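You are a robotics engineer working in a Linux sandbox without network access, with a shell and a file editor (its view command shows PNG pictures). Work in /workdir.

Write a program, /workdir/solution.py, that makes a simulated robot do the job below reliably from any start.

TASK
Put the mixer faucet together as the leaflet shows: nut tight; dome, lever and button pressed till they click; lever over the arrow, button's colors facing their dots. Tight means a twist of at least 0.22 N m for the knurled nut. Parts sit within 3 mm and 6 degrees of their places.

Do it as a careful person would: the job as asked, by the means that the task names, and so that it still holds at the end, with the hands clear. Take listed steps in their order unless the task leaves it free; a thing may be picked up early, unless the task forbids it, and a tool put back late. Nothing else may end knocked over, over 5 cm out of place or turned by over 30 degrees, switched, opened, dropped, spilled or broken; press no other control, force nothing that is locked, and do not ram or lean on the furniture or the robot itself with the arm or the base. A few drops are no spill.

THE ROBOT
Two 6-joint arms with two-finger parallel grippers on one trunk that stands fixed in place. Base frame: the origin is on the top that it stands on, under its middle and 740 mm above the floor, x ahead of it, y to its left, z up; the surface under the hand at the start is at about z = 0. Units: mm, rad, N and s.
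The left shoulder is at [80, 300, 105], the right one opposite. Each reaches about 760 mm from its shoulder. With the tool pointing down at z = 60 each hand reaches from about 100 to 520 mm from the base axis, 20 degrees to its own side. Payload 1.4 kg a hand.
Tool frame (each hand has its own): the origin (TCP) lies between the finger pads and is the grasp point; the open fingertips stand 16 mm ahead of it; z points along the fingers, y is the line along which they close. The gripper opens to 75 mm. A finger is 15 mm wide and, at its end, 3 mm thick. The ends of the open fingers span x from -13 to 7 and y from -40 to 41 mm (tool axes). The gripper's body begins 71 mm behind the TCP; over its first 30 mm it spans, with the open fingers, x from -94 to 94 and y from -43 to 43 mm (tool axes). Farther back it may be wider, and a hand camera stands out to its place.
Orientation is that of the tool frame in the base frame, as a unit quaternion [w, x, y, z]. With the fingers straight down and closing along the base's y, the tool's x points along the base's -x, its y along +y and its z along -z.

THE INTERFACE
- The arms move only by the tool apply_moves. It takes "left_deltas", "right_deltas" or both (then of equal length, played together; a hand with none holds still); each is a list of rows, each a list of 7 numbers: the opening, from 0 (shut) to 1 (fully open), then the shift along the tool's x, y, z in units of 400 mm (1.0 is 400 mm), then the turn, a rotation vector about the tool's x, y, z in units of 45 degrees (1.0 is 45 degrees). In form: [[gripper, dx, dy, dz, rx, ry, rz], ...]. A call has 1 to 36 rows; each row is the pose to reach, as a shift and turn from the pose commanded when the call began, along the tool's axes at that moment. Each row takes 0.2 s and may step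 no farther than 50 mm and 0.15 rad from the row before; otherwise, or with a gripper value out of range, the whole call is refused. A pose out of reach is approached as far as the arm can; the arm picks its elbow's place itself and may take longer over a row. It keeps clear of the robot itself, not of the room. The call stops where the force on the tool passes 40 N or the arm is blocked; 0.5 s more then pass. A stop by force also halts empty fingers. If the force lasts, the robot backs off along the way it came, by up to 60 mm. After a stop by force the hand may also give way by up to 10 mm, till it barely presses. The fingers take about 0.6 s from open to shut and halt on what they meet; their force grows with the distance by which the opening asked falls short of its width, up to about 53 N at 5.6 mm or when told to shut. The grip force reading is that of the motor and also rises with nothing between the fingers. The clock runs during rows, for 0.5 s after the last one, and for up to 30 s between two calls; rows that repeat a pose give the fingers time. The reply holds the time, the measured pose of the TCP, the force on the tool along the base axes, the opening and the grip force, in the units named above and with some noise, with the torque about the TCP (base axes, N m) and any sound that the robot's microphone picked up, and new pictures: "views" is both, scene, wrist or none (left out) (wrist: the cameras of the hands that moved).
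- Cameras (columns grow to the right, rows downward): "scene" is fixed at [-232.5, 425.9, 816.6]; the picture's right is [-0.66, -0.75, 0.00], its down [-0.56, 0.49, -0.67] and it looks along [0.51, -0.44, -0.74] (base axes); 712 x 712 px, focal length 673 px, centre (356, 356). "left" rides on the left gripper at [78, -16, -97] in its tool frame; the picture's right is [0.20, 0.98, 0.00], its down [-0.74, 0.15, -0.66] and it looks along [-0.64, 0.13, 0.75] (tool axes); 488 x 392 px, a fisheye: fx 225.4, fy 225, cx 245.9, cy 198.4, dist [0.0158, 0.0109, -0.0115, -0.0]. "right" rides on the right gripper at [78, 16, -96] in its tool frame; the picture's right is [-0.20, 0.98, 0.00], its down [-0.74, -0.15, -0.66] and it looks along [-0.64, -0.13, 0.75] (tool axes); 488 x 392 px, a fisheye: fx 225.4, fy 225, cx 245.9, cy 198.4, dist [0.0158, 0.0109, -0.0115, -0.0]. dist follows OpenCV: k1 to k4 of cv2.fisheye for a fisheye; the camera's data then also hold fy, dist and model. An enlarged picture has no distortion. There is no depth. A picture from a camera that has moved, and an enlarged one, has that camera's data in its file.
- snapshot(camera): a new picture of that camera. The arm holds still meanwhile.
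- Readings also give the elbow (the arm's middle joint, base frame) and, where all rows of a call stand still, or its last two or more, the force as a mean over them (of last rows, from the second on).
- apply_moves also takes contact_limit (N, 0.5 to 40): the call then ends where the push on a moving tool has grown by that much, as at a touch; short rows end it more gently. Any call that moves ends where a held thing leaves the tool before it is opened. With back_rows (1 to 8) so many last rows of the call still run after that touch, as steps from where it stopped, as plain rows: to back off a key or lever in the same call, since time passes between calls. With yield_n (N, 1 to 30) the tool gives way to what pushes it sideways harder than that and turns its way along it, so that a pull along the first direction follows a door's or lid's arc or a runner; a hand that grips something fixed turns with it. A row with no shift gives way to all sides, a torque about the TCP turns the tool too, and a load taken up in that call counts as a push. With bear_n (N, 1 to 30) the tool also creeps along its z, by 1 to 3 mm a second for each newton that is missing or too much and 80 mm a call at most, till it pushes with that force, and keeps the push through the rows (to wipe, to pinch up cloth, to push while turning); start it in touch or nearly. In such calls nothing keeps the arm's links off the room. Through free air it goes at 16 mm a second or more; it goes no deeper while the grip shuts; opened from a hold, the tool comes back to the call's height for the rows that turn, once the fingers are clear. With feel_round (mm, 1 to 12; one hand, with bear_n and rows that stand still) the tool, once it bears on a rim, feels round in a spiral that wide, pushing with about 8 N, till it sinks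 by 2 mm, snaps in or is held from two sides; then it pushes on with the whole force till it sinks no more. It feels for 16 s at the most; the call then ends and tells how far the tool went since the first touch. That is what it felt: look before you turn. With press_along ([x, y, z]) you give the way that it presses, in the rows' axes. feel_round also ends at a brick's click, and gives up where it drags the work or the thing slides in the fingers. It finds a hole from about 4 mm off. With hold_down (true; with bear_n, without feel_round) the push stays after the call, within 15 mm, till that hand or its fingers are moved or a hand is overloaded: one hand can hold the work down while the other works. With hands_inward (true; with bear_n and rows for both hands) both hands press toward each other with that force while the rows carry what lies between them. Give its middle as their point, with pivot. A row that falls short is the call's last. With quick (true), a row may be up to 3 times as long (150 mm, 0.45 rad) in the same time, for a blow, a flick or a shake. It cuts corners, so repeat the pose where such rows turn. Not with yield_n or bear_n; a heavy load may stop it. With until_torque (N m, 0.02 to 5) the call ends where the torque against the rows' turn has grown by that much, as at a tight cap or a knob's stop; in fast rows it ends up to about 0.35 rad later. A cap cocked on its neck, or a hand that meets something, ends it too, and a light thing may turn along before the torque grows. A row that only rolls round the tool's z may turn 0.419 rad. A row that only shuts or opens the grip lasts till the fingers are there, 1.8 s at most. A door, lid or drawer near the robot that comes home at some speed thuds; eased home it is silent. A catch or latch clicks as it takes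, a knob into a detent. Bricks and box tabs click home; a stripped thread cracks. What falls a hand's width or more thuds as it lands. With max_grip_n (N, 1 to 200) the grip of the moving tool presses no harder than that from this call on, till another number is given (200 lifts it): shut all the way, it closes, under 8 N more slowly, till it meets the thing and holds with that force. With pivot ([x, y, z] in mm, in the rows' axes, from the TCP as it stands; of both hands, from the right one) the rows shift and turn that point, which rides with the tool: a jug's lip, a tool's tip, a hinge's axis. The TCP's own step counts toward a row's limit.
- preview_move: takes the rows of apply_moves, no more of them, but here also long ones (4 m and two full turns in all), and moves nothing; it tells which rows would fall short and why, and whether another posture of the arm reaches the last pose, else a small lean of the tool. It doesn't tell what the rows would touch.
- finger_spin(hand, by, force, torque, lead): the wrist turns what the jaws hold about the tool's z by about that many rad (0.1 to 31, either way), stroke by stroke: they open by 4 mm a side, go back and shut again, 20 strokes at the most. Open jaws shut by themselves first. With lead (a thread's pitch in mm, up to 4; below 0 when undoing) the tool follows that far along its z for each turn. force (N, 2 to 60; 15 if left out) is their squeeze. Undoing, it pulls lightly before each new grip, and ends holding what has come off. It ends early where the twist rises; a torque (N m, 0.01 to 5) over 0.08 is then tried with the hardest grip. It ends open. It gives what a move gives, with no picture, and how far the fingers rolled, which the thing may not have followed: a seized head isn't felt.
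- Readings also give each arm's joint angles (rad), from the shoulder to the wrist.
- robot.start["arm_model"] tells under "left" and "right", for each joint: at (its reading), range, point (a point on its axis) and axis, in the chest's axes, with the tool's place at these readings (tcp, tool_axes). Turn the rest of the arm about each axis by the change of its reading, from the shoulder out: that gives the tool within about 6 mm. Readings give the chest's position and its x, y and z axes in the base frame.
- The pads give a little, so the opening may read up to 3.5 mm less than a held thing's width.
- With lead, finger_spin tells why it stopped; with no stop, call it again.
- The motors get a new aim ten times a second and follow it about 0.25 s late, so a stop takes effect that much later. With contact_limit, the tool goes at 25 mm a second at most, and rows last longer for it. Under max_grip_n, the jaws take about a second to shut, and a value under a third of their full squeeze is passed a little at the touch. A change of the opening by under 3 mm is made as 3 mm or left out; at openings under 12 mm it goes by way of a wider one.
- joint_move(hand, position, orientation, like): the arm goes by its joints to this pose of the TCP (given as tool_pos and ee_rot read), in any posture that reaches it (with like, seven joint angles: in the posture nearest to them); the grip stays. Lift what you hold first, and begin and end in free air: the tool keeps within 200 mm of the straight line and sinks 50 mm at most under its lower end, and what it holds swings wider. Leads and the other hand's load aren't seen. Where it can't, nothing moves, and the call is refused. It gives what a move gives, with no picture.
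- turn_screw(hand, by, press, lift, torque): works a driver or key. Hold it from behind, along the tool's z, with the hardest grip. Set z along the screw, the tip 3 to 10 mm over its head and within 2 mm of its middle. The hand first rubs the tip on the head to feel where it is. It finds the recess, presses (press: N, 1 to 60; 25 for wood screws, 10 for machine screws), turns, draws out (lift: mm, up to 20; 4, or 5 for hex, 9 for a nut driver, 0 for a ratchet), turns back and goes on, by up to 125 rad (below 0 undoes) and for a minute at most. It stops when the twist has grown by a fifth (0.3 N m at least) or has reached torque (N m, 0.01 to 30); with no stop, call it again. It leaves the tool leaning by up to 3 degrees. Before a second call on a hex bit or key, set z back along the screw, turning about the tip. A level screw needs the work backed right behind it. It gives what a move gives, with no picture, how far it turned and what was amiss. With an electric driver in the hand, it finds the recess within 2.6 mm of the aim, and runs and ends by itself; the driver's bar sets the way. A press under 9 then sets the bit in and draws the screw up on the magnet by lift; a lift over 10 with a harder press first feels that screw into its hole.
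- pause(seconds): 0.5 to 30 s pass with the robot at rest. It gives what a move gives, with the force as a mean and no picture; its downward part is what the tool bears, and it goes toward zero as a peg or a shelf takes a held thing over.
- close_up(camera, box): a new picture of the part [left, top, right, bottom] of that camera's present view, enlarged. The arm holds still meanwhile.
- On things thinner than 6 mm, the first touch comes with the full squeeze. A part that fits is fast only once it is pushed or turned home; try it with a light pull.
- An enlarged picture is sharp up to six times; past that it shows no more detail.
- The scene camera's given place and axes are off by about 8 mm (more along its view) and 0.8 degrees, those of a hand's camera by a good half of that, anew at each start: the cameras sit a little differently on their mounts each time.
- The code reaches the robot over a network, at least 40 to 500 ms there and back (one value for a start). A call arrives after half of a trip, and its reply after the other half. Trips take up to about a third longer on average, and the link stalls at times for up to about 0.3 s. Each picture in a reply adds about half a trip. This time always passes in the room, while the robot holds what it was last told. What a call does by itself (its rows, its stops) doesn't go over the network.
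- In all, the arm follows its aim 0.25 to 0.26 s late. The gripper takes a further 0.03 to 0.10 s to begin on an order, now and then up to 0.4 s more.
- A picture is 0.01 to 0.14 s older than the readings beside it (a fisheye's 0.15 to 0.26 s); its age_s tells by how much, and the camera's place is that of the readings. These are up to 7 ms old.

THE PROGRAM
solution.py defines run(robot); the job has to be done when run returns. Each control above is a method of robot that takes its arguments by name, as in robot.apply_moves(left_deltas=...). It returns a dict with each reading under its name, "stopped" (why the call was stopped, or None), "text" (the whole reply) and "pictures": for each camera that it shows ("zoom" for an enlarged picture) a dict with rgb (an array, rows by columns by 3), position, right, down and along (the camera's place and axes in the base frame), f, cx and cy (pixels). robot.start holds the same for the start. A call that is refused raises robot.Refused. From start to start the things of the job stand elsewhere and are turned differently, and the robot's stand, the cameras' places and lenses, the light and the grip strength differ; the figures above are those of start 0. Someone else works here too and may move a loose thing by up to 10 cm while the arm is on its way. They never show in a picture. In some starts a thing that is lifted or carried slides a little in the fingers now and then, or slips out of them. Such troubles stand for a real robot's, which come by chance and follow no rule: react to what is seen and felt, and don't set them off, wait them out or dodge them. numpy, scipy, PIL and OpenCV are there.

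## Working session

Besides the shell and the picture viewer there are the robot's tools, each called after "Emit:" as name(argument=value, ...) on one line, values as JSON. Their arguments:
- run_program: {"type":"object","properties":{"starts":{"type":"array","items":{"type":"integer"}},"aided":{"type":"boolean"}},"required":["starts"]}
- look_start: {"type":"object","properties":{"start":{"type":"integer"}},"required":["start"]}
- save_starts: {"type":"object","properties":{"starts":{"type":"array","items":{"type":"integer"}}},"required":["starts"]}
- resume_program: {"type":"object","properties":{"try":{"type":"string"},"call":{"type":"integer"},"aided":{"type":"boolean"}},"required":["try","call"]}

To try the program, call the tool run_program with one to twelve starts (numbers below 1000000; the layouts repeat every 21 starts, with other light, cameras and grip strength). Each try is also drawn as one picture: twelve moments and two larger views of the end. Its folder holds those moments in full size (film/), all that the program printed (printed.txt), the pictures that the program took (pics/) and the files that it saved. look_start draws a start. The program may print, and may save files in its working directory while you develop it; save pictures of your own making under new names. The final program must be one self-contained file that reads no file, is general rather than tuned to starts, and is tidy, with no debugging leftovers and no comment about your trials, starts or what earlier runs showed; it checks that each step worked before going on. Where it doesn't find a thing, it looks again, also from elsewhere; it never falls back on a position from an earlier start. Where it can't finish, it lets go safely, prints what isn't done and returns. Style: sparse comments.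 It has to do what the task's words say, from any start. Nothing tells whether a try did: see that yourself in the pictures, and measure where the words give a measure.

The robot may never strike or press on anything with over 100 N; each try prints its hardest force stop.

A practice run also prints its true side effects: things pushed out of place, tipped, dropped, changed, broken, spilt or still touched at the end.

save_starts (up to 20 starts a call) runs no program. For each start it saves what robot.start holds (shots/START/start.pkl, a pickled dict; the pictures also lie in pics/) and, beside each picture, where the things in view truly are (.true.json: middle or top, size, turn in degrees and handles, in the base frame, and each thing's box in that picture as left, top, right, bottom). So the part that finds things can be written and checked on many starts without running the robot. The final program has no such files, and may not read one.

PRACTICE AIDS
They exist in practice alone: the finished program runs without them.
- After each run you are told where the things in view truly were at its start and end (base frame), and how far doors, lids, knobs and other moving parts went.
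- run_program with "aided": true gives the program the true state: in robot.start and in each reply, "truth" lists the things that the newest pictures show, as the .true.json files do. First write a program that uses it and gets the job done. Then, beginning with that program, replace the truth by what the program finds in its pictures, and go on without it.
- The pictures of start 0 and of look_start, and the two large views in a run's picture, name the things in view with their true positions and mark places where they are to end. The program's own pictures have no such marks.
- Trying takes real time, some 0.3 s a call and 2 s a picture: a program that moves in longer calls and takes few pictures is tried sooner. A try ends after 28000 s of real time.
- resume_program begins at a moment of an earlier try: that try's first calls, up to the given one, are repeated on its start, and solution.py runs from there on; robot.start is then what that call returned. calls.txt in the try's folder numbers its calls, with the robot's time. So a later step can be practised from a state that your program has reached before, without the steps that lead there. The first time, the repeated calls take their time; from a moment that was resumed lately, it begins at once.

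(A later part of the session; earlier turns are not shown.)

View /workdir/pics/sheet0.png

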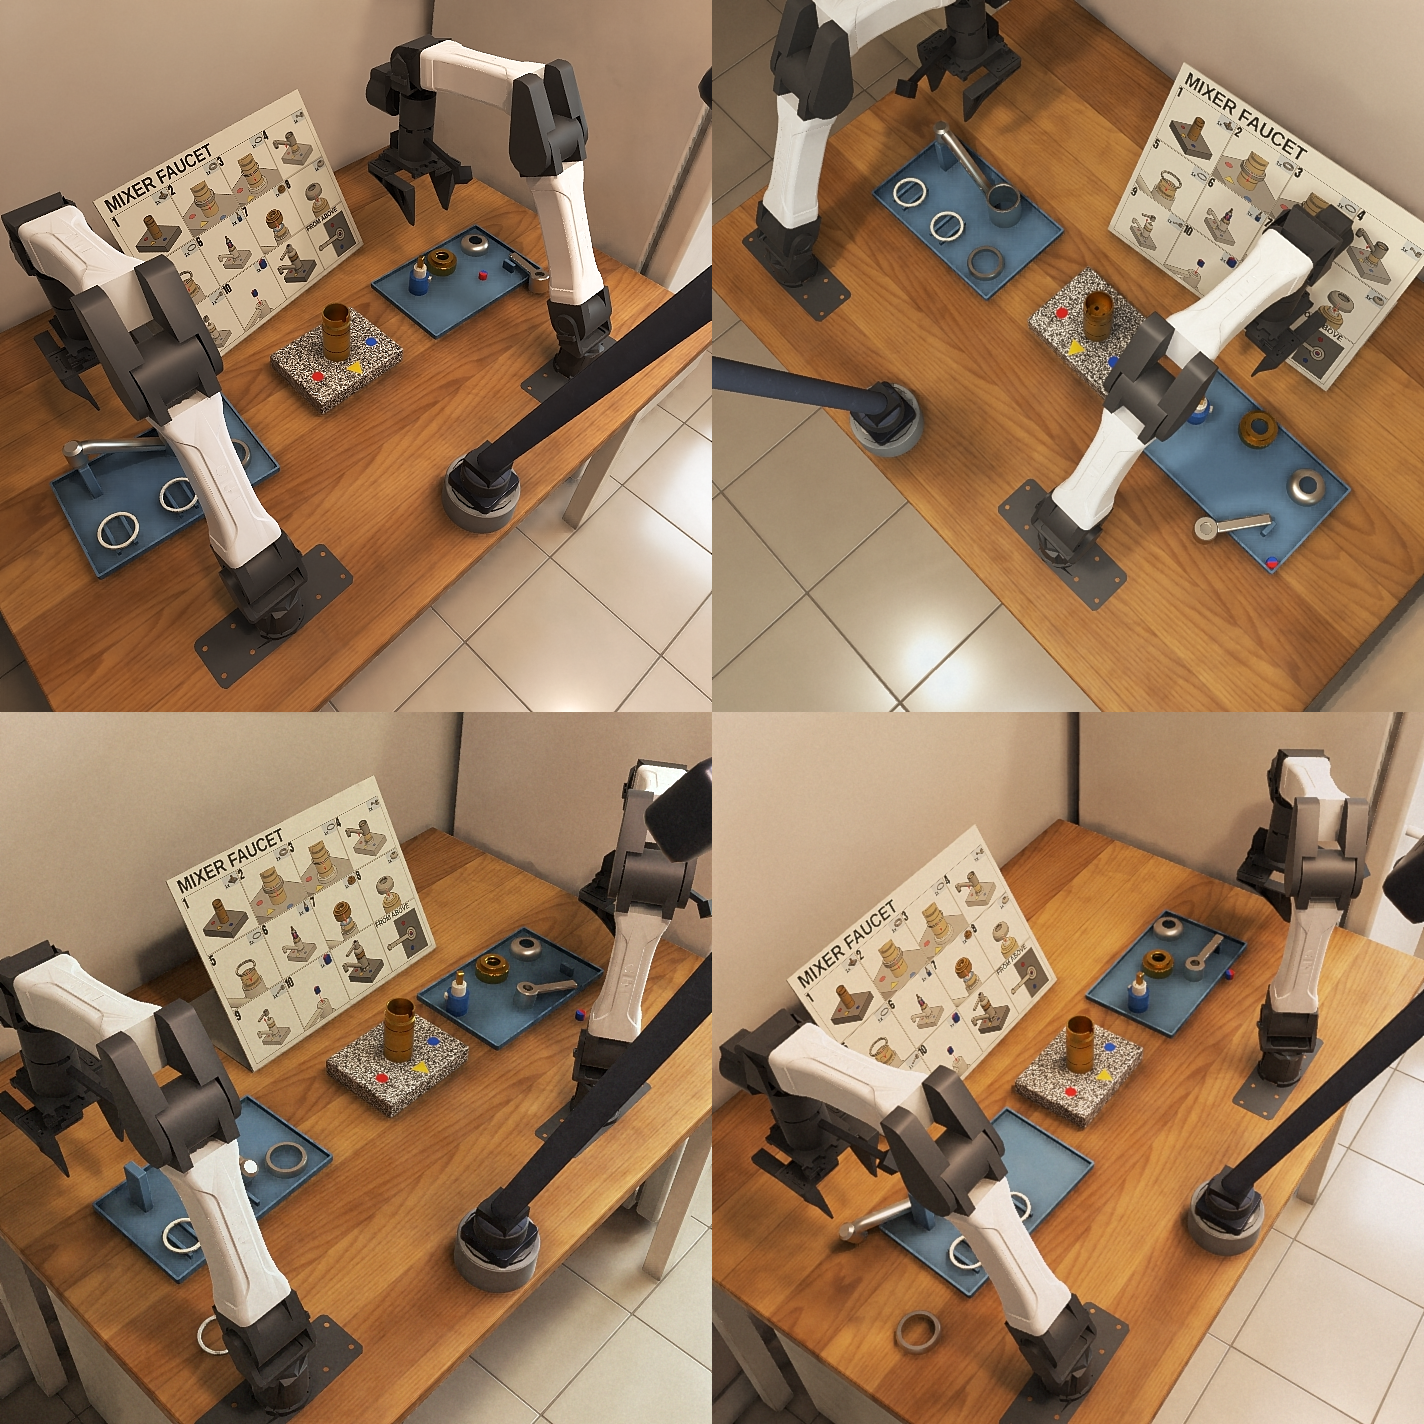

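View /workdir/pics/sheet4.png

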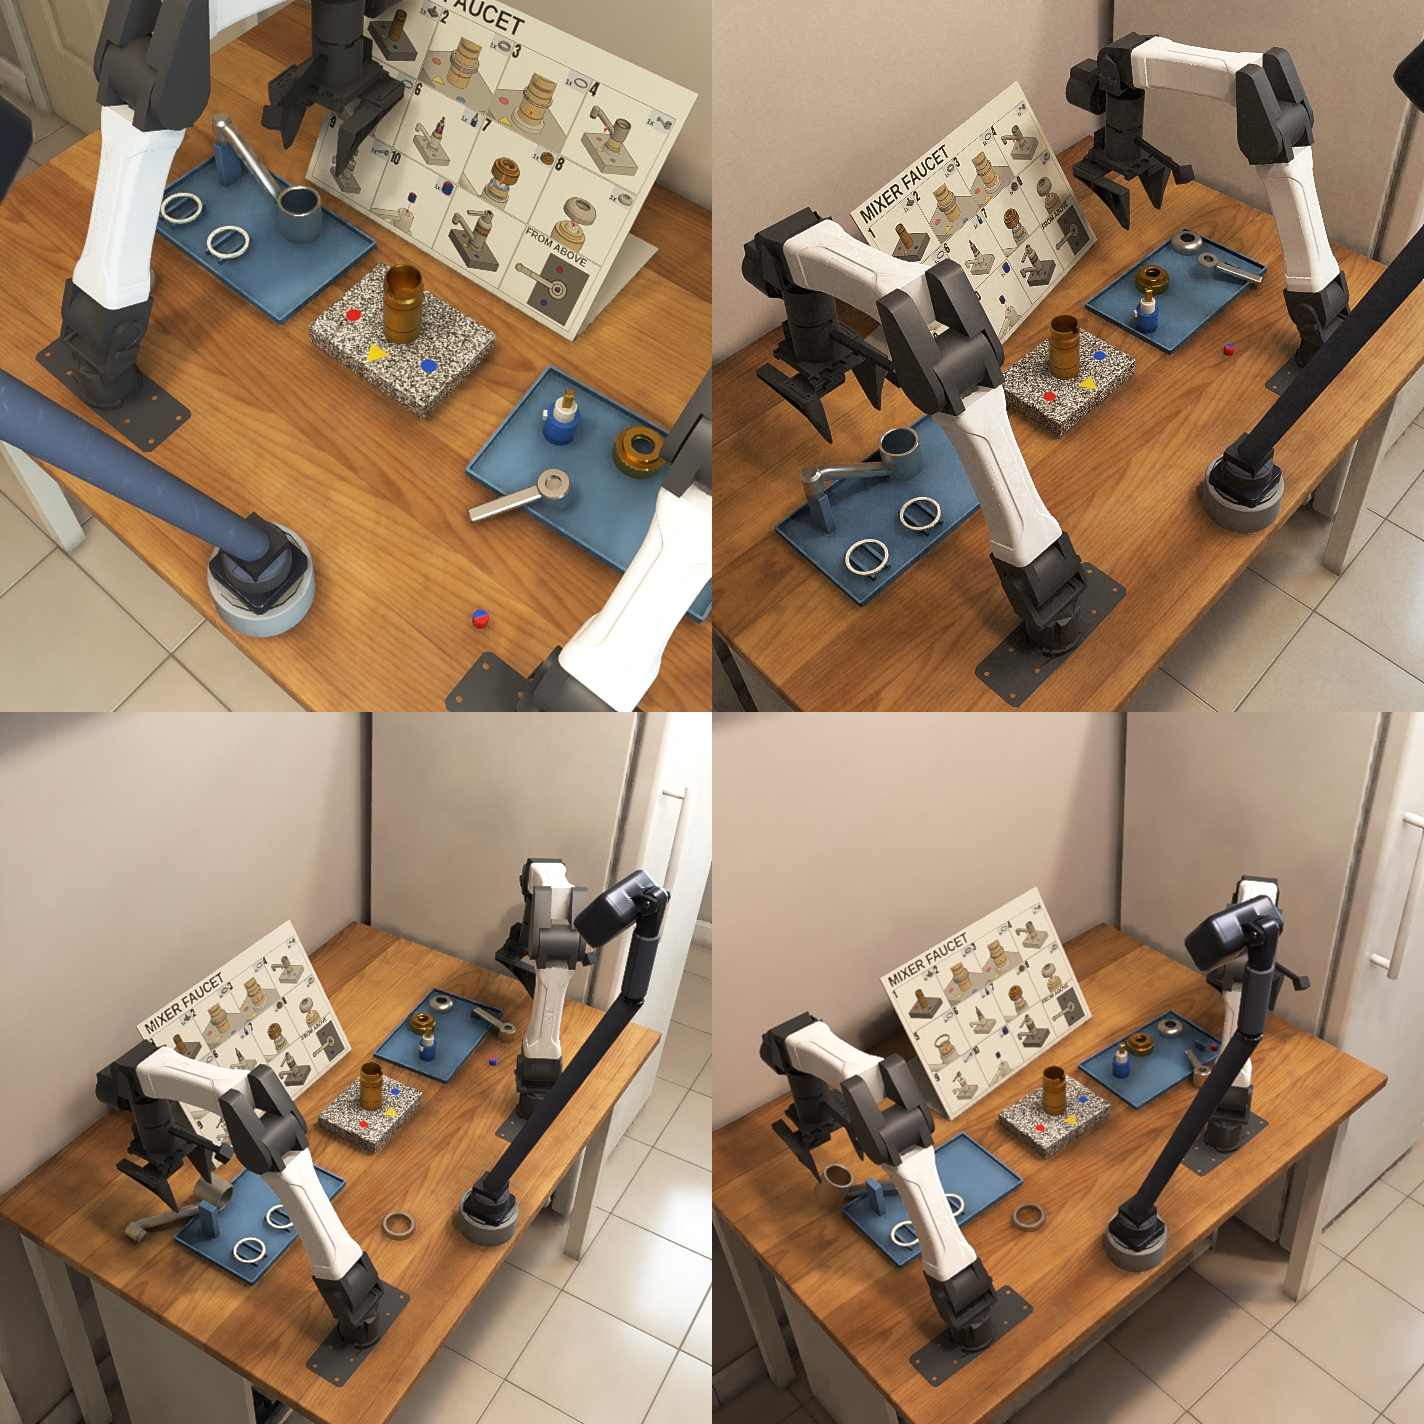

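View /workdir/pics/sheet8.png

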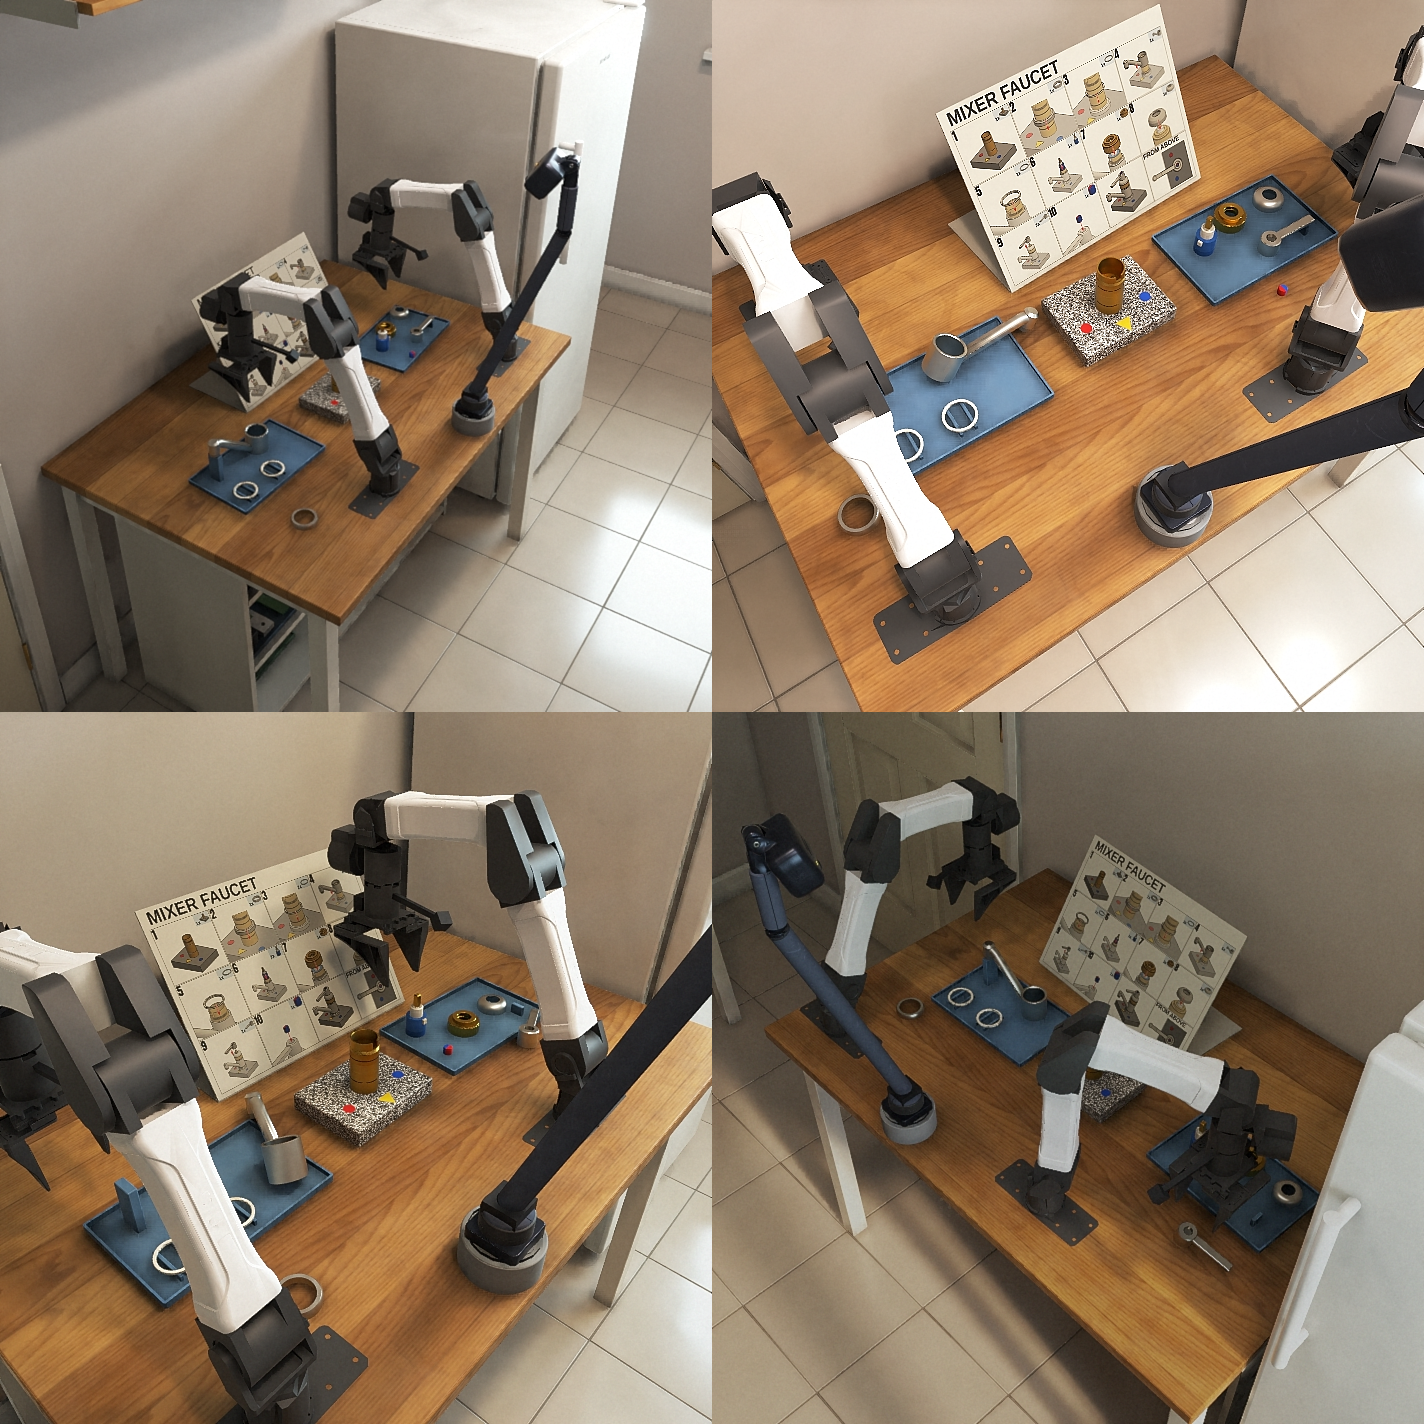

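View /workdir/pics/sheet12.png

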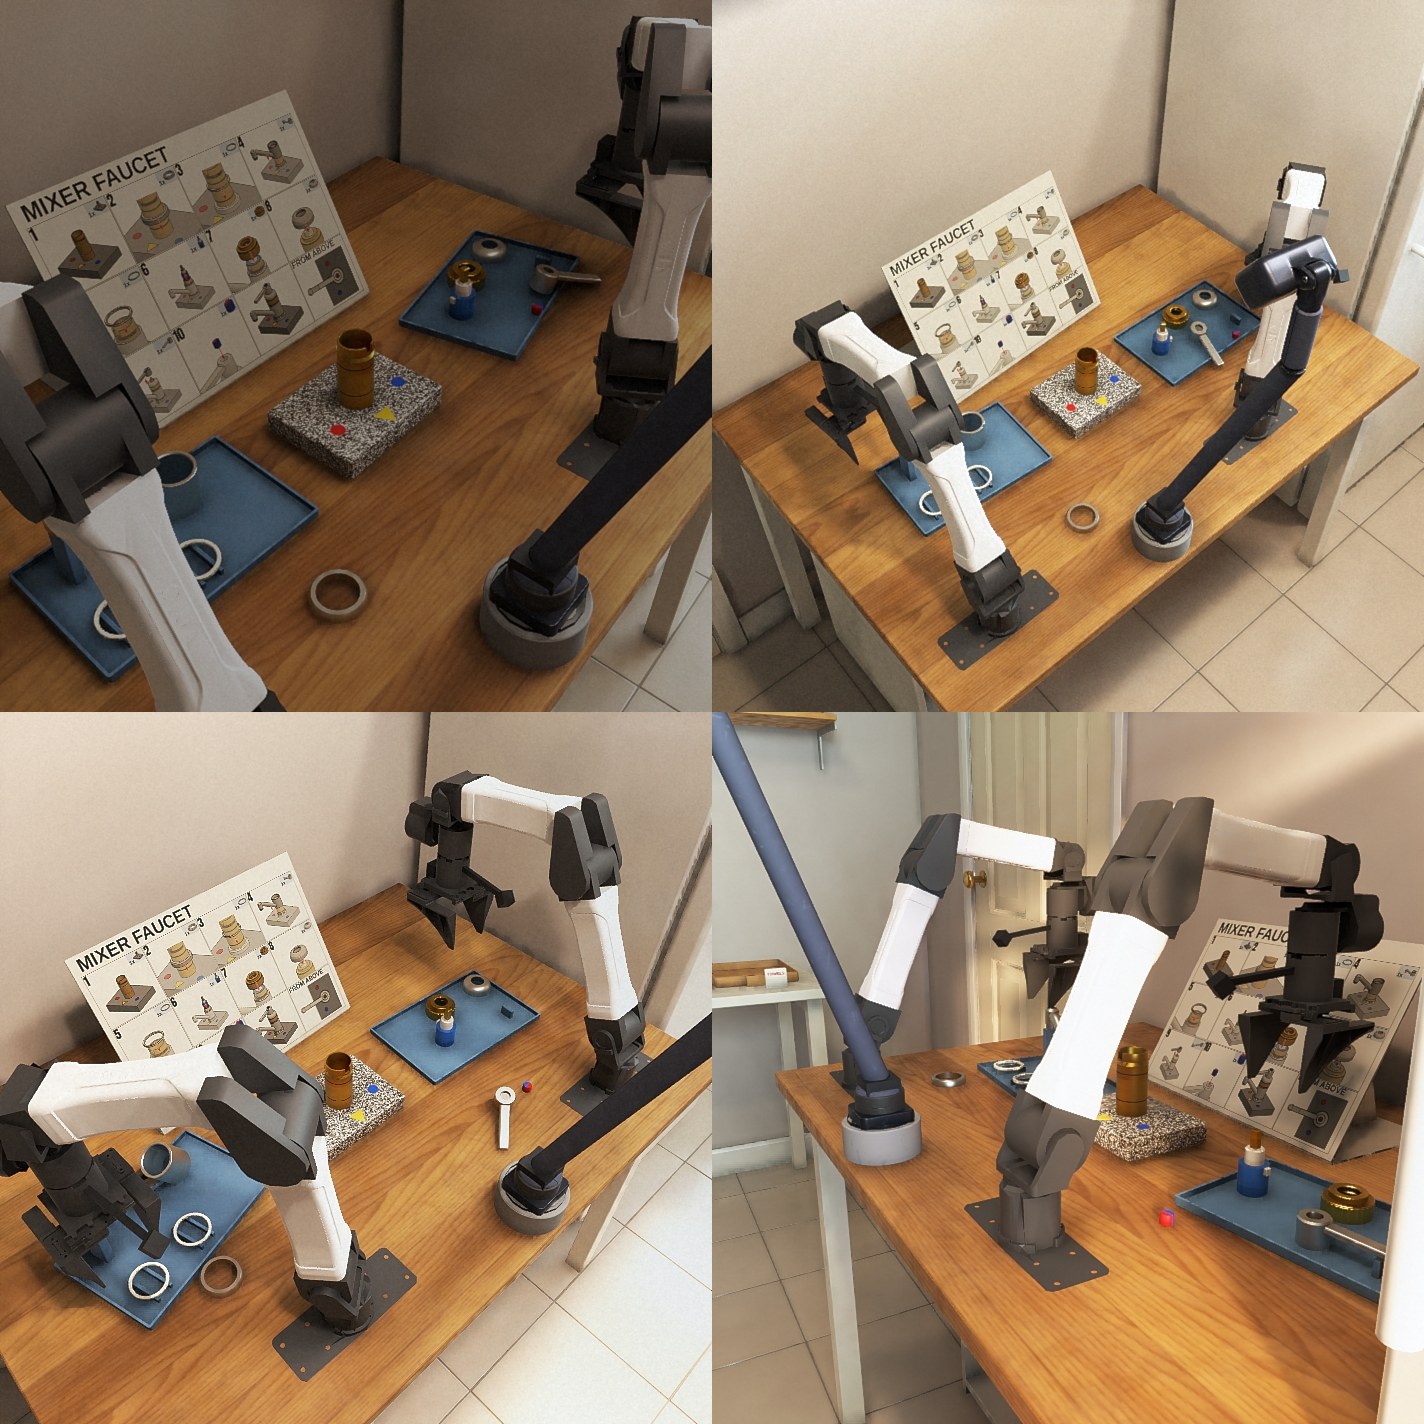

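View /workdir/pics/sheet16.png

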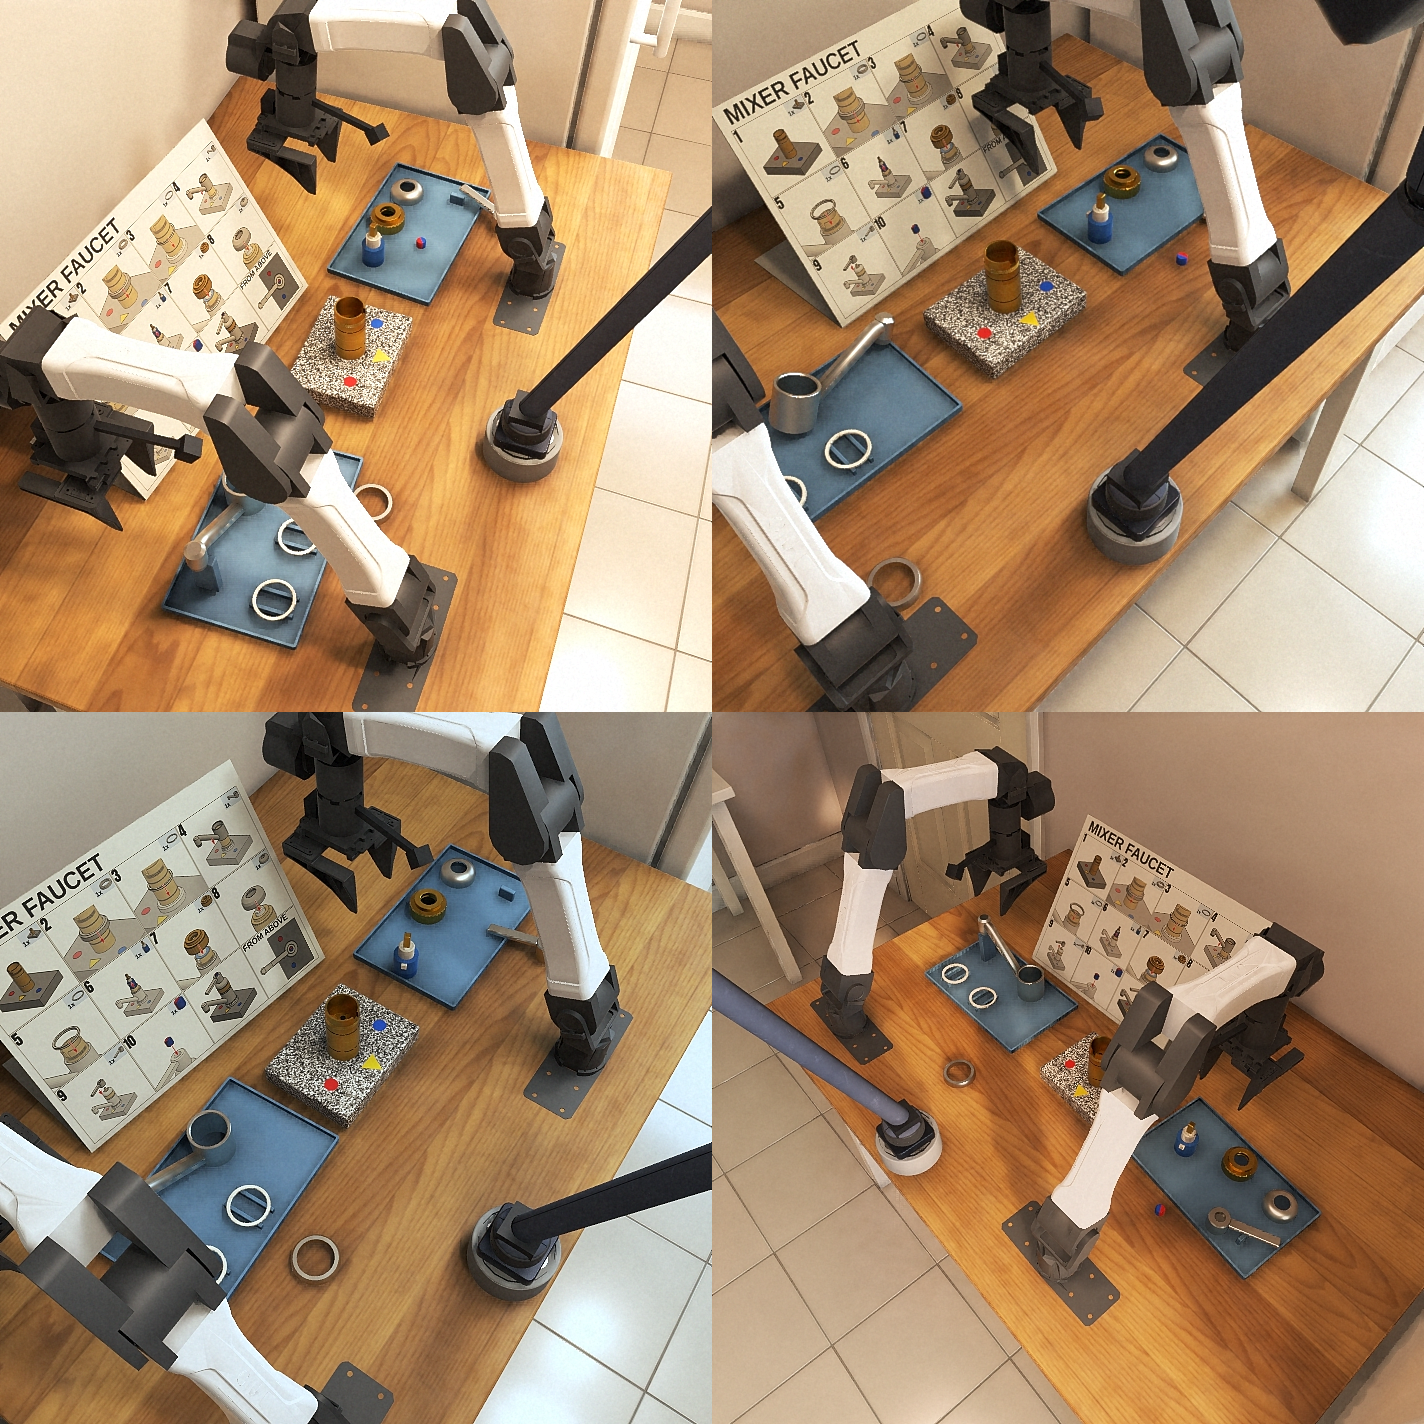

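```bash
cd /workdir; cat > solution.py <<'EOF'
import numpy as np, pickle, os, sys, time
def run(robot):
    print(os.getcwd(), os.cpu_count(), sys.version)
    t=time.time()
    for box in ([200,20,320,140],[300,10,420,130],[380,0,500,120],[240,150,360,270],[330,100,450,220],[380,90,500,210],[280,140,400,260]):
        r=robot.close_up(camera='scene',box=box)
    print(time.time()-t)
    for c in ('left','right'):
        r=robot.close_up(camera=c,box=[144,130,344,330]); print(r['text'], r['pictures']['zoom']['rgb'].shape, {k:v for k,v in r['pictures']['zoom'].items() if k!='rgb'})
        r=robot.close_up(camera=c,box=[44,0,444,391]); print(r['text'], r['pictures']['zoom']['rgb'].shape, {k:v for k,v in r['pictures']['zoom'].items() if k!='rgb'})
        r=robot.close_up(camera=c,box=[150,40,230,100]); print(r['text'], r['pictures']['zoom']['rgb'].shape, {k:v for k,v in r['pictures']['zoom'].items() if k!='rgb'})
    print(r.keys())
    print(time.time()-t)
    r=robot.snapshot(camera='left'); print(r.keys(), r['text'])
    print(time.time()-t)
    open('test.txt','w').write('x')
EOF
```

```text
(no output)
```

Emit:
run_program(starts=[9])

```text
start 9: the program ran to its end; ended at 4 s after 14 calls; force stops 0; side effects: none; picture: runs/003_start9/film.png
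truly, at the start (base frame, mm): foot ring middle [225.0, 356.0, 6.0], turned 55.0 degrees; glide ring middle [278.0, 260.0, 15.0], turned -90.0 degrees; glide ring middle [278.0, 172.0, 15.0], turned -90.0 degrees; swivel spout middle [364.0, 84.0, 31.0], turned 1.0 degrees; valve cartridge middle [337.0, -322.0, 42.0], turned -162.0 degrees; knurled nut middle [362.0, -398.0, 18.0], turned -90.0 degrees; dome cover middle [362.0, -486.0, 13.0], turned -90.0 degrees; faucet lever middle [278.0, -451.0, 19.0], turned 0.0 degrees; hot and cold button middle [198.0, -374.0, 7.0], turned -87.0 degrees; parts tray middle [320.0, 172.0, 37.0], turned -90.0 degrees; parts tray middle [320.0, -398.0, 11.0], turned -90.0 degrees; faucet block middle [315.0, -113.0, 61.0], turned -90.0 degrees
truly, at the end (base frame, mm): foot ring middle [225.0, 356.0, 6.0], turned 55.0 degrees; glide ring middle [278.0, 260.0, 15.0], turned -90.0 degrees; glide ring middle [278.0, 172.0, 15.0], turned -90.0 degrees; swivel spout middle [364.0, 84.0, 31.0], turned 1.0 degrees; valve cartridge middle [337.0, -322.0, 42.0], turned -162.0 degrees; knurled nut middle [362.0, -398.0, 18.0], turned -90.0 degrees; dome cover middle [362.0, -486.0, 13.0], turned -90.0 degrees; faucet lever middle [278.0, -451.0, 19.0], turned 0.0 degrees; hot and cold button middle [198.0, -374.0, 7.0], turned -87.0 degrees; parts tray middle [320.0, 172.0, 37.0], turned -90.0 degrees; parts tray middle [320.0, -398.0, 11.0], turned -90.0 degrees; faucet block middle [315.0, -113.0, 61.0], turned -90.0 degrees
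/workdir/runs/003_start9 2 3.13.15 (main, Aug  5 2026, 12:25:43) [GCC 15.3.0]
4.513751268386841
2.01 times; it has an f, cx and cy of its own (488, 488, 3) {'position': array([319. , 279.4, 220.2]), 'right': array([-0.2007,  0.9796, -0.008 ]), 'down': array([0.741 , 0.1572, 0.6528]), 'along': array([ 0.6408,  0.1252, -0.7574]), 'f': 453.9, 'cx': 249.1, 'cy': 158.7, 'age_s': 0.179}
0.50 times; it has an f, cx and cy of its own (488, 488, 3) {'position': array([319. , 279.4, 220.2]), 'right': array([-0.2007,  0.9796, -0.008 ]), 'down': array([0.741 , 0.1572, 0.6528]), 'along': array([ 0.6408,  0.1252, -0.7574]), 'f': 113.8, 'cx': 243.8, 'cy': 243.8, 'age_s': 0.195}
4.60 times; it has an f, cx and cy of its own (488, 488, 3) {'position': array([319. , 279.4, 220.2]), 'right': array([-0.2007,  0.9796, -0.008 ]), 'down': array([0.741 , 0.1572, 0.6528]), 'along': array([ 0.6408,  0.1252, -0.7574]), 'f': 1035.8, 'cx': 565.8, 'cy': 953.7, 'age_s': 0.201}
2.01 times; it has an f, cx and cy of its own (488, 488, 3) {'position': array([ 101.6, -516.6,  221.3]), 'right': array([ 0.207 ,  0.9783, -0.0099]), 'down': array([ 0.7393, -0.1498,  0.6564]), 'along': array([ 0.6407, -0.1432, -0.7543]), 'f': 453.9, 'cx': 249.1, 'cy': 158.7, 'age_s': 0.254}
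0.50 times; it has an f, cx and cy of its own (488, 488, 3) {'position': array([ 101.6, -516.6,  221.3]), 'right': array([ 0.207 ,  0.9783, -0.0099]), 'down': array([ 0.7393, -0.1498,  0.6564]), 'along': array([ 0.6407, -0.1432, -0.7543]), 'f': 113.8, 'cx': 243.8, 'cy': 243.8, 'age_s': 0.247}
4.60 times; it has an f, cx and cy of its own (488, 488, 3) {'position': array([ 101.6, -516.6,  221.3]), 'right': array([ 0.2071,  0.9783, -0.0099]), 'down': array([ 0.7393, -0.1498,  0.6564]), 'along': array([ 0.6407, -0.1432, -0.7543]), 'f': 1035.8, 'cx': 565.8, 'cy': 953.7, 'age_s': 0.259}
dict_keys(['stopped', 'text', '4.60 times; it has an f, cx and cy of its own', 'pictures'])
8.109082221984863
dict_keys(['stopped', 'text', 'taken', 'pictures']) taken
8.698827028274536
```

```bash
cd /workdir; cat > mont.py <<'EOF'
import sys
from PIL import Image
def mont(files,out,cols=3,size=None):
    ims=[Image.open(f).convert('RGB') if isinstance(f,str) else Image.fromarray(f) for f in files]
    if size: ims=[i.resize((size,int(i.height*size/i.width)),Image.LANCZOS) for i in ims]
    w=max(i.width for i in ims); h=max(i.height for i in ims)
    M=Image.new('RGB',(w*min(cols,len(ims)),h*((len(ims)+cols-1)//cols)))
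    for k,i in enumerate(ims): M.paste(i,((k%cols)*w,(k//cols)*h))
    M.save(out)
if __name__=='__main__':
    mont(sys.argv[4:],sys.argv[1],int(sys.argv[2]),int(sys.argv[3]) or None)
EOF
python3 mont.py pics/m.png 3 520 runs/003_start9/pics/00[1-6]_zoom.png; python3 mont.py pics/m2.png 3 0 runs/003_start9/pics/00[89]_zoom.png runs/003_start9/pics/010_zoom.png
```

```text
(no output)
```

View /workdir/pics/m.png

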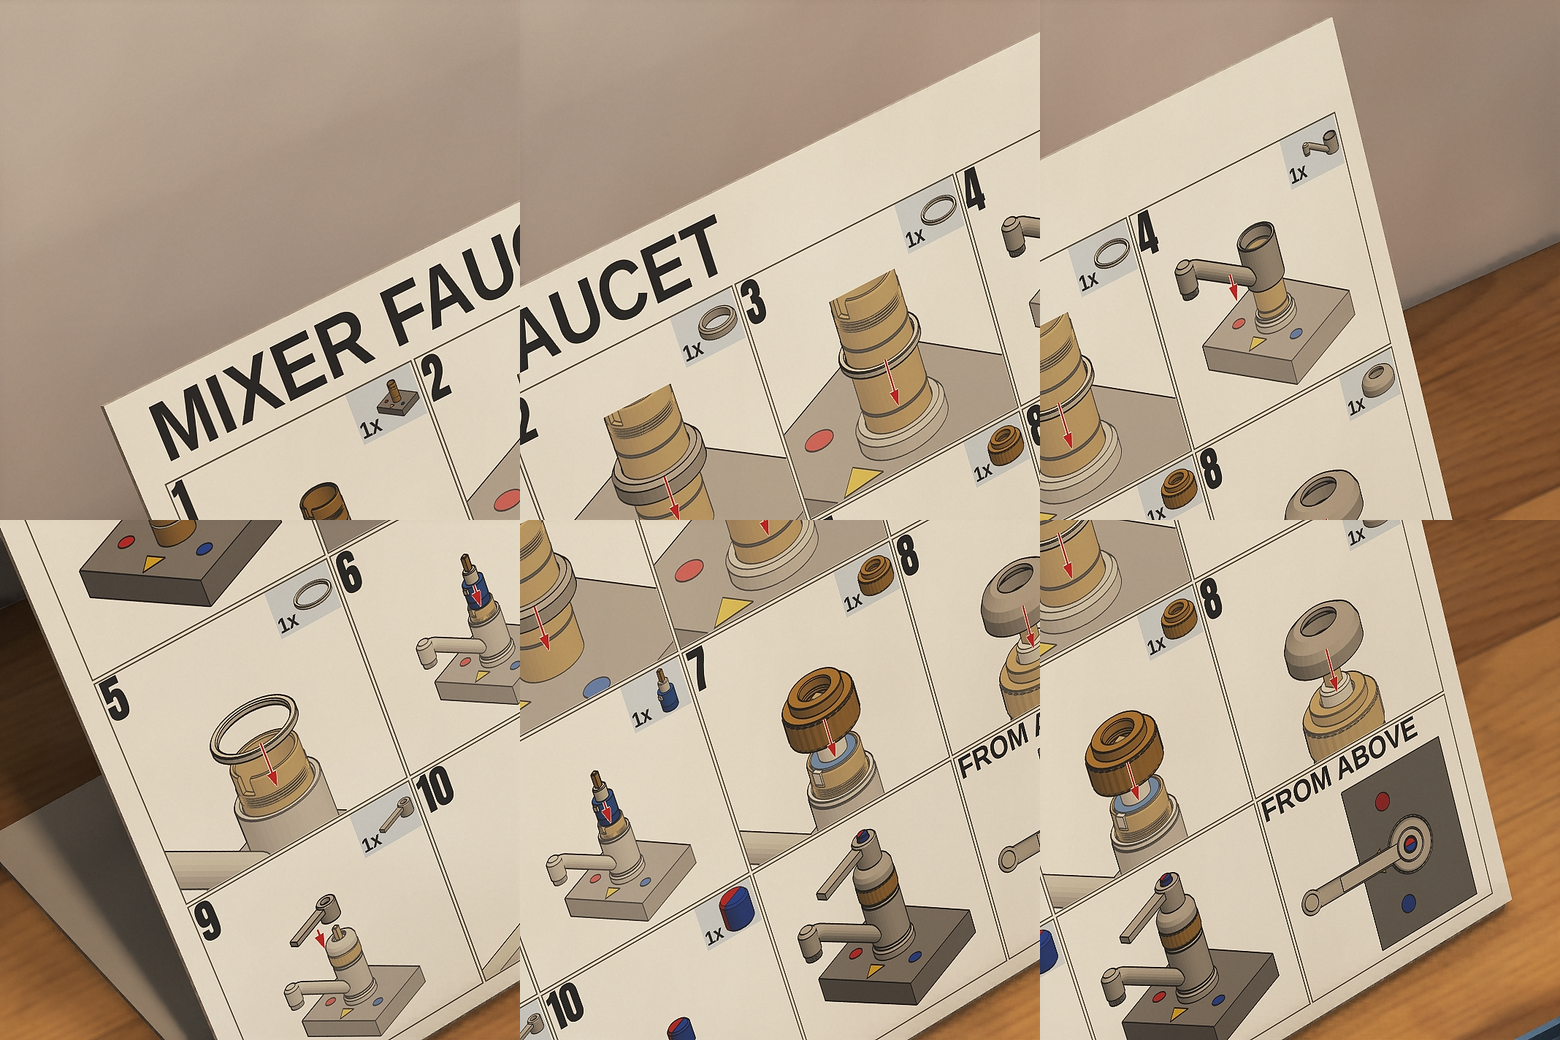

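View /workdir/pics/m2.png

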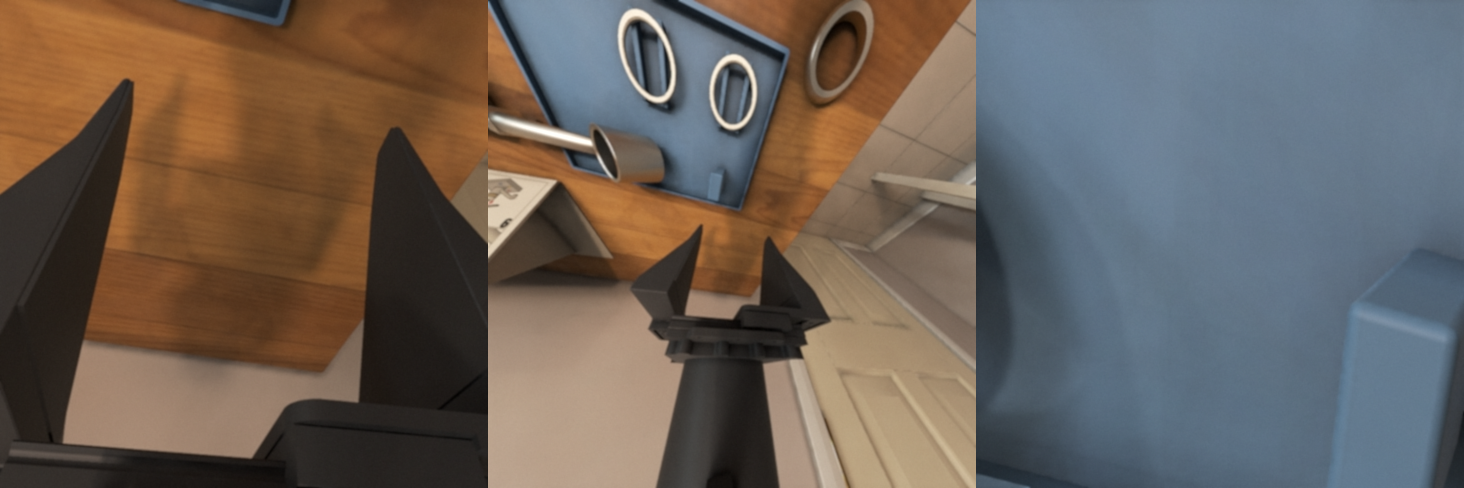

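```bash
mkdir -p /workdir/dev; cd /workdir/dev; cat > kin0.py <<'EOF'
import numpy as np, pickle
from scipy.spatial.transform import Rotation as Rot
np.set_printoptions(precision=3,suppress=True,linewidth=150)
def fk(m,q):
    R=np.eye(3); t=np.zeros(3); pts=[];ax=[]
    for i in range(7):
        a=np.array(m['axis'][i]); p=np.array(m['point'][i])
        pts.append(R@p+t); ax.append(R@a)
        if not a.any(): continue
        Ri=Rot.from_rotvec(a/np.linalg.norm(a)*(q[i]-m['at'][i])).as_matrix()
        t=t+R@(p-Ri@p); R=R@Ri
    return R@np.array(m['tcp'])+t, R@np.array(m['tool_axes']).T, np.array(pts), np.array(ax)
if __name__=='__main__':
  for s in (0,2,14):
    d=pickle.load(open(f'../shots/{s}/start.pkl','rb'))
    for h in ('left','right'):
        m=d['arm_model'][h]
        p,R,pts,ax=fk(m,[0,0,0,np.pi/2,np.pi/2,np.pi/2,0])
        print(h,p,R.ravel()); print(np.c_[pts,ax])
        print(np.array(m['tcp'])+d['chest position'], d[h+'_tool_pos'])
EOF
python3 kin0.py
```

```text
left [280.958 299.966  83.682] [-1. -0. -0. -0.  1.  0.  0.  0. -1.]
[[ 60.    300.    -40.9     0.      0.     -1.   ]
 [ 80.001 299.971   0.     -0.      1.      0.   ]
 [ 80.001 299.971   0.      0.      0.      0.   ]
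 [ 80.045 300.012 264.029  -0.      1.     -0.   ]
 [325.028 299.964 324.007  -0.      1.     -0.   ]
 [364.515 299.995 249.969   1.      0.     -0.   ]
 [325.04  300.008 214.702   0.     -0.      1.   ]]
[396.2 295.5 120.9] [396.2, 295.5, 120.9]
right [ 280.999 -300.055   83.667] [-1.  0.  0.  0.  1.  0. -0.  0. -1.]
[[  60.    -300.     -40.9      0.       0.       1.   ]
 [  80.001 -299.995    0.       0.       1.       0.   ]
 [  80.001 -299.995    0.       0.       0.       0.   ]
 [  79.946 -299.998  264.037    0.       1.      -0.   ]
 [ 324.999 -299.954  324.024    0.       1.       0.   ]
 [ 364.538 -300.033  250.013   -1.       0.      -0.   ]
 [ 324.989 -300.001  214.716    0.       0.      -1.   ]]
[ 398.8 -295.2  124.5] [399.0, -295.0, 124.3]
left [281.004 299.952  83.71 ] [-1. -0. -0. -0.  1.  0.  0.  0. -1.]
[[ 60.    300.    -40.9     0.      0.     -1.   ]
 [ 80.001 299.968   0.      0.      1.      0.   ]
 [ 80.001 299.968   0.      0.      0.      0.   ]
 [ 79.967 299.993 264.002   0.      1.     -0.   ]
 [324.977 300.001 323.994   0.      1.     -0.   ]
 [364.456 300.025 250.003   1.     -0.     -0.   ]
 [325.025 299.982 214.687   0.     -0.      1.   ]]
[395.2 295.3 124.5] [395.2, 295.6, 124.3]
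right [ 280.972 -299.964   83.745] [-1. -0.  0. -0.  1.  0.  0.  0. -1.]
[[  60.    -300.     -40.9      0.       0.       1.   ]
 [  80.014 -299.98     0.      -0.       1.       0.   ]
 [  80.014 -299.98     0.       0.       0.       0.   ]
 [  80.02  -299.987  264.031   -0.       1.      -0.   ]
 [ 324.996 -300.013  324.054   -0.       1.      -0.   ]
 [ 364.488 -299.921  250.012   -1.      -0.      -0.   ]
 [ 324.979 -299.971  214.75     0.       0.      -1.   ]]
[ 161.  -541.7  124. ] [161.0, -541.5, 124.0]
left [280.97  300.017  83.707] [-1. -0. -0. -0.  1.  0.  0.  0. -1.]
[[ 60.    300.    -40.9     0.      0.     -1.   ]
 [ 80.012 299.915   0.     -0.      1.      0.   ]
 [ 80.012 299.915   0.      0.      0.      0.   ]
 [ 80.    299.94  264.051  -0.      1.      0.   ]
 [325.054 300.013 324.048  -0.      1.      0.   ]
 [364.509 300.045 249.981   1.      0.     -0.   ]
 [324.975 300.072 214.745   0.     -0.      1.   ]]
[241.7 493.  115.1] [241.8, 493.0, 115.1]
right [ 281.005 -300.026   83.735] [-1.  0.  0.  0.  1. -0. -0.  0. -1.]
[[  60.    -300.     -40.9      0.       0.       1.   ]
 [  80.001 -299.968    0.      -0.       1.       0.   ]
 [  80.001 -299.968    0.       0.       0.       0.   ]
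 [  79.945 -300.023  264.037   -0.       1.       0.   ]
 [ 324.999 -300.03   324.035   -0.       1.      -0.   ]
 [ 364.447 -300.055  250.077   -1.      -0.      -0.   ]
 [ 324.956 -299.968  214.729    0.      -0.      -1.   ]]
[ 398.9 -295.7  124.5] [399.0, -295.3, 124.5]
```

```bash
cd /workdir/dev; cat > kin.py <<'EOF'
import numpy as np
from scipy.spatial.transform import Rotation as Rot
np.set_printoptions(precision=3,suppress=True,linewidth=170)
LO=np.array([-2.583,-1.536,0.035,-1.536,0.035,-2.059]); HI=np.array([3.019,2.059,3.054,1.536,3.107,2.059])
def tool(psi,th):
    """psi: azimuth of outward direction (-x tool), th: lean outward"""
    o=np.array([np.cos(psi),np.sin(psi),0]); y=np.array([-np.sin(psi),np.cos(psi),0])
    z=o*np.sin(th)+np.array([0,0,-np.cos(th)])
    return np.c_[np.cross(y,z),y,z]
def ik(side,p,R):
    s=1 if side=='left' else -1
    W=p-R@np.array([44,0,166.3])-np.array([60,300*s,105])
    az=np.arctan2(W[1],W[0]); r=np.hypot(W[0],W[1])
    u=np.array([np.cos(az),np.sin(az),0]); n=np.array([-u[1],u[0],0])
    z=R[:,2]; zu,zn,zz=z@u,z@n,z[2]
    q6=np.arcsin(np.clip(zn,-1,1)); pit=np.arctan2(zu,-zz)
    d=u*np.sin(pit)+np.array([0,0,-np.cos(pit)]); a=np.cross(d,n)*-1
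    a=u*np.cos(pit)+np.array([0,0,np.sin(pit)])
    X=r-20-74*np.sin(pit); Z=W[2]+74*np.cos(pit)
    L1,L2=264,np.hypot(245,60); D=np.hypot(X,Z)
    c=(L1**2+D**2-L2**2)/(2*L1*D)
    if abs(c)>1: return None
    q2=np.pi/2-(np.arctan2(Z,X)+np.arccos(c))
    ex,ez=X-L1*np.sin(q2),Z-L1*np.cos(q2)
    q24=np.pi/2-(np.arctan2(ez,ex)-np.arctan2(60,245))
    q5=np.pi-pit-q24
    y0=np.cross(z,-a); roll=np.arctan2(R[:,0]@y0,R[:,0]@-a)
    return np.array([-az*s,q2,q24-q2,q5,np.pi/2+s*q6,-s*roll])
def margin(q):
    return -9 if q is None else min((q-LO).min(),(HI-q).min())
if __name__=='__main__':
    import pickle
    from kin0 import fk
    d=pickle.load(open('../shots/0/start.pkl','rb'))
    for h in ('left','right'):
        q=np.array([.3,.5,0,1.2,1.0,1.2,.7]); p,R,_,_=fk(d['arm_model'][h],q); print(ik(h,p+[0,0,105],R))
    for dist in (150,200,260,320,385,463,528):
        for z in (10,130,200):
            print('dist',dist,'z',z)
            row=[]
            for psi in range(0,181,30):
                ok=[th for th in range(-60,61,2) if margin(ik('right',np.array([60+dist,-300,z]),tool(np.radians(psi),np.radians(th))))>0.04]
                row.append(f'{psi}:[{ok[0]},{ok[-1]}]' if ok else f'{psi}:-')
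            print('    ',' '.join(row))
EOF
python3 kin.py
```

```text
[0.3 0.5 1.2 1.  1.2 0.7]
[0.3 0.5 1.2 1.  1.2 0.7]
dist 150 z 10
     0:[-56,48] 30:[-60,60] 60:[-60,54] 90:[-60,34] 120:[-60,10] 150:[-60,-20] 180:-
dist 150 z 130
     0:[-12,60] 30:[-12,60] 60:[-16,44] 90:[-26,18] 120:[-46,2] 150:[-40,-20] 180:-
dist 150 z 200
     0:[16,60] 30:[20,56] 60:- 90:- 120:- 150:- 180:-
dist 200 z 10
     0:[-46,50] 30:[-50,60] 60:[-60,60] 90:[-60,40] 120:[-60,8] 150:[-42,-38] 180:-
dist 200 z 130
     0:[-12,60] 30:[-12,60] 60:[-20,60] 90:[-40,30] 120:[-60,8] 150:[-60,-38] 180:-
dist 200 z 200
     0:[10,60] 30:[12,60] 60:- 90:- 120:- 150:[-60,-38] 180:-
dist 260 z 10
     0:[-34,56] 30:[-38,60] 60:[-52,60] 90:[-60,44] 120:[-60,6] 150:- 180:-
dist 260 z 130
     0:[-8,60] 30:[-10,60] 60:[-16,60] 90:[-46,38] 120:[-60,6] 150:- 180:-
dist 260 z 200
     0:[8,60] 30:[10,60] 60:[18,60] 90:- 120:[-60,-18] 150:- 180:-
dist 320 z 10
     0:[-24,60] 30:[-28,60] 60:[-42,60] 90:[-60,48] 120:[-60,4] 150:- 180:-
dist 320 z 130
     0:[-4,60] 30:[-4,60] 60:[-10,60] 90:[-44,38] 120:[-60,4] 150:- 180:-
dist 320 z 200
     0:[10,60] 30:[12,60] 60:[20,60] 90:- 120:[-60,-14] 150:- 180:-
dist 385 z 10
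     0:[-14,60] 30:[-16,60] 60:[-28,60] 90:[-60,54] 120:[-60,2] 150:- 180:-
dist 385 z 130
     0:[4,60] 30:[2,60] 60:[0,60] 90:[-28,24] 120:[-60,2] 150:- 180:-
dist 385 z 200
     0:[16,60] 30:[16,60] 60:[26,60] 90:- 120:[-60,-18] 150:- 180:-
dist 463 z 10
     0:[0,60] 30:[-2,60] 60:[-8,60] 90:[-48,50] 120:[-60,0] 150:- 180:-
dist 463 z 130
     0:[14,60] 30:[14,60] 60:[20,60] 90:- 120:[-60,-8] 150:- 180:-
dist 463 z 200
     0:[24,60] 30:[26,60] 60:[42,60] 90:- 120:[-60,-28] 150:- 180:-
dist 528 z 10
     0:[14,60] 30:[16,60] 60:[18,60] 90:- 120:[-60,-2] 150:- 180:-
dist 528 z 130
     0:[26,60] 30:[28,60] 60:[42,60] 90:- 120:[-60,-24] 150:- 180:-
dist 528 z 200
     0:[36,60] 30:[40,60] 60:[58,60] 90:- 120:[-60,-42] 150:- 180:-
```

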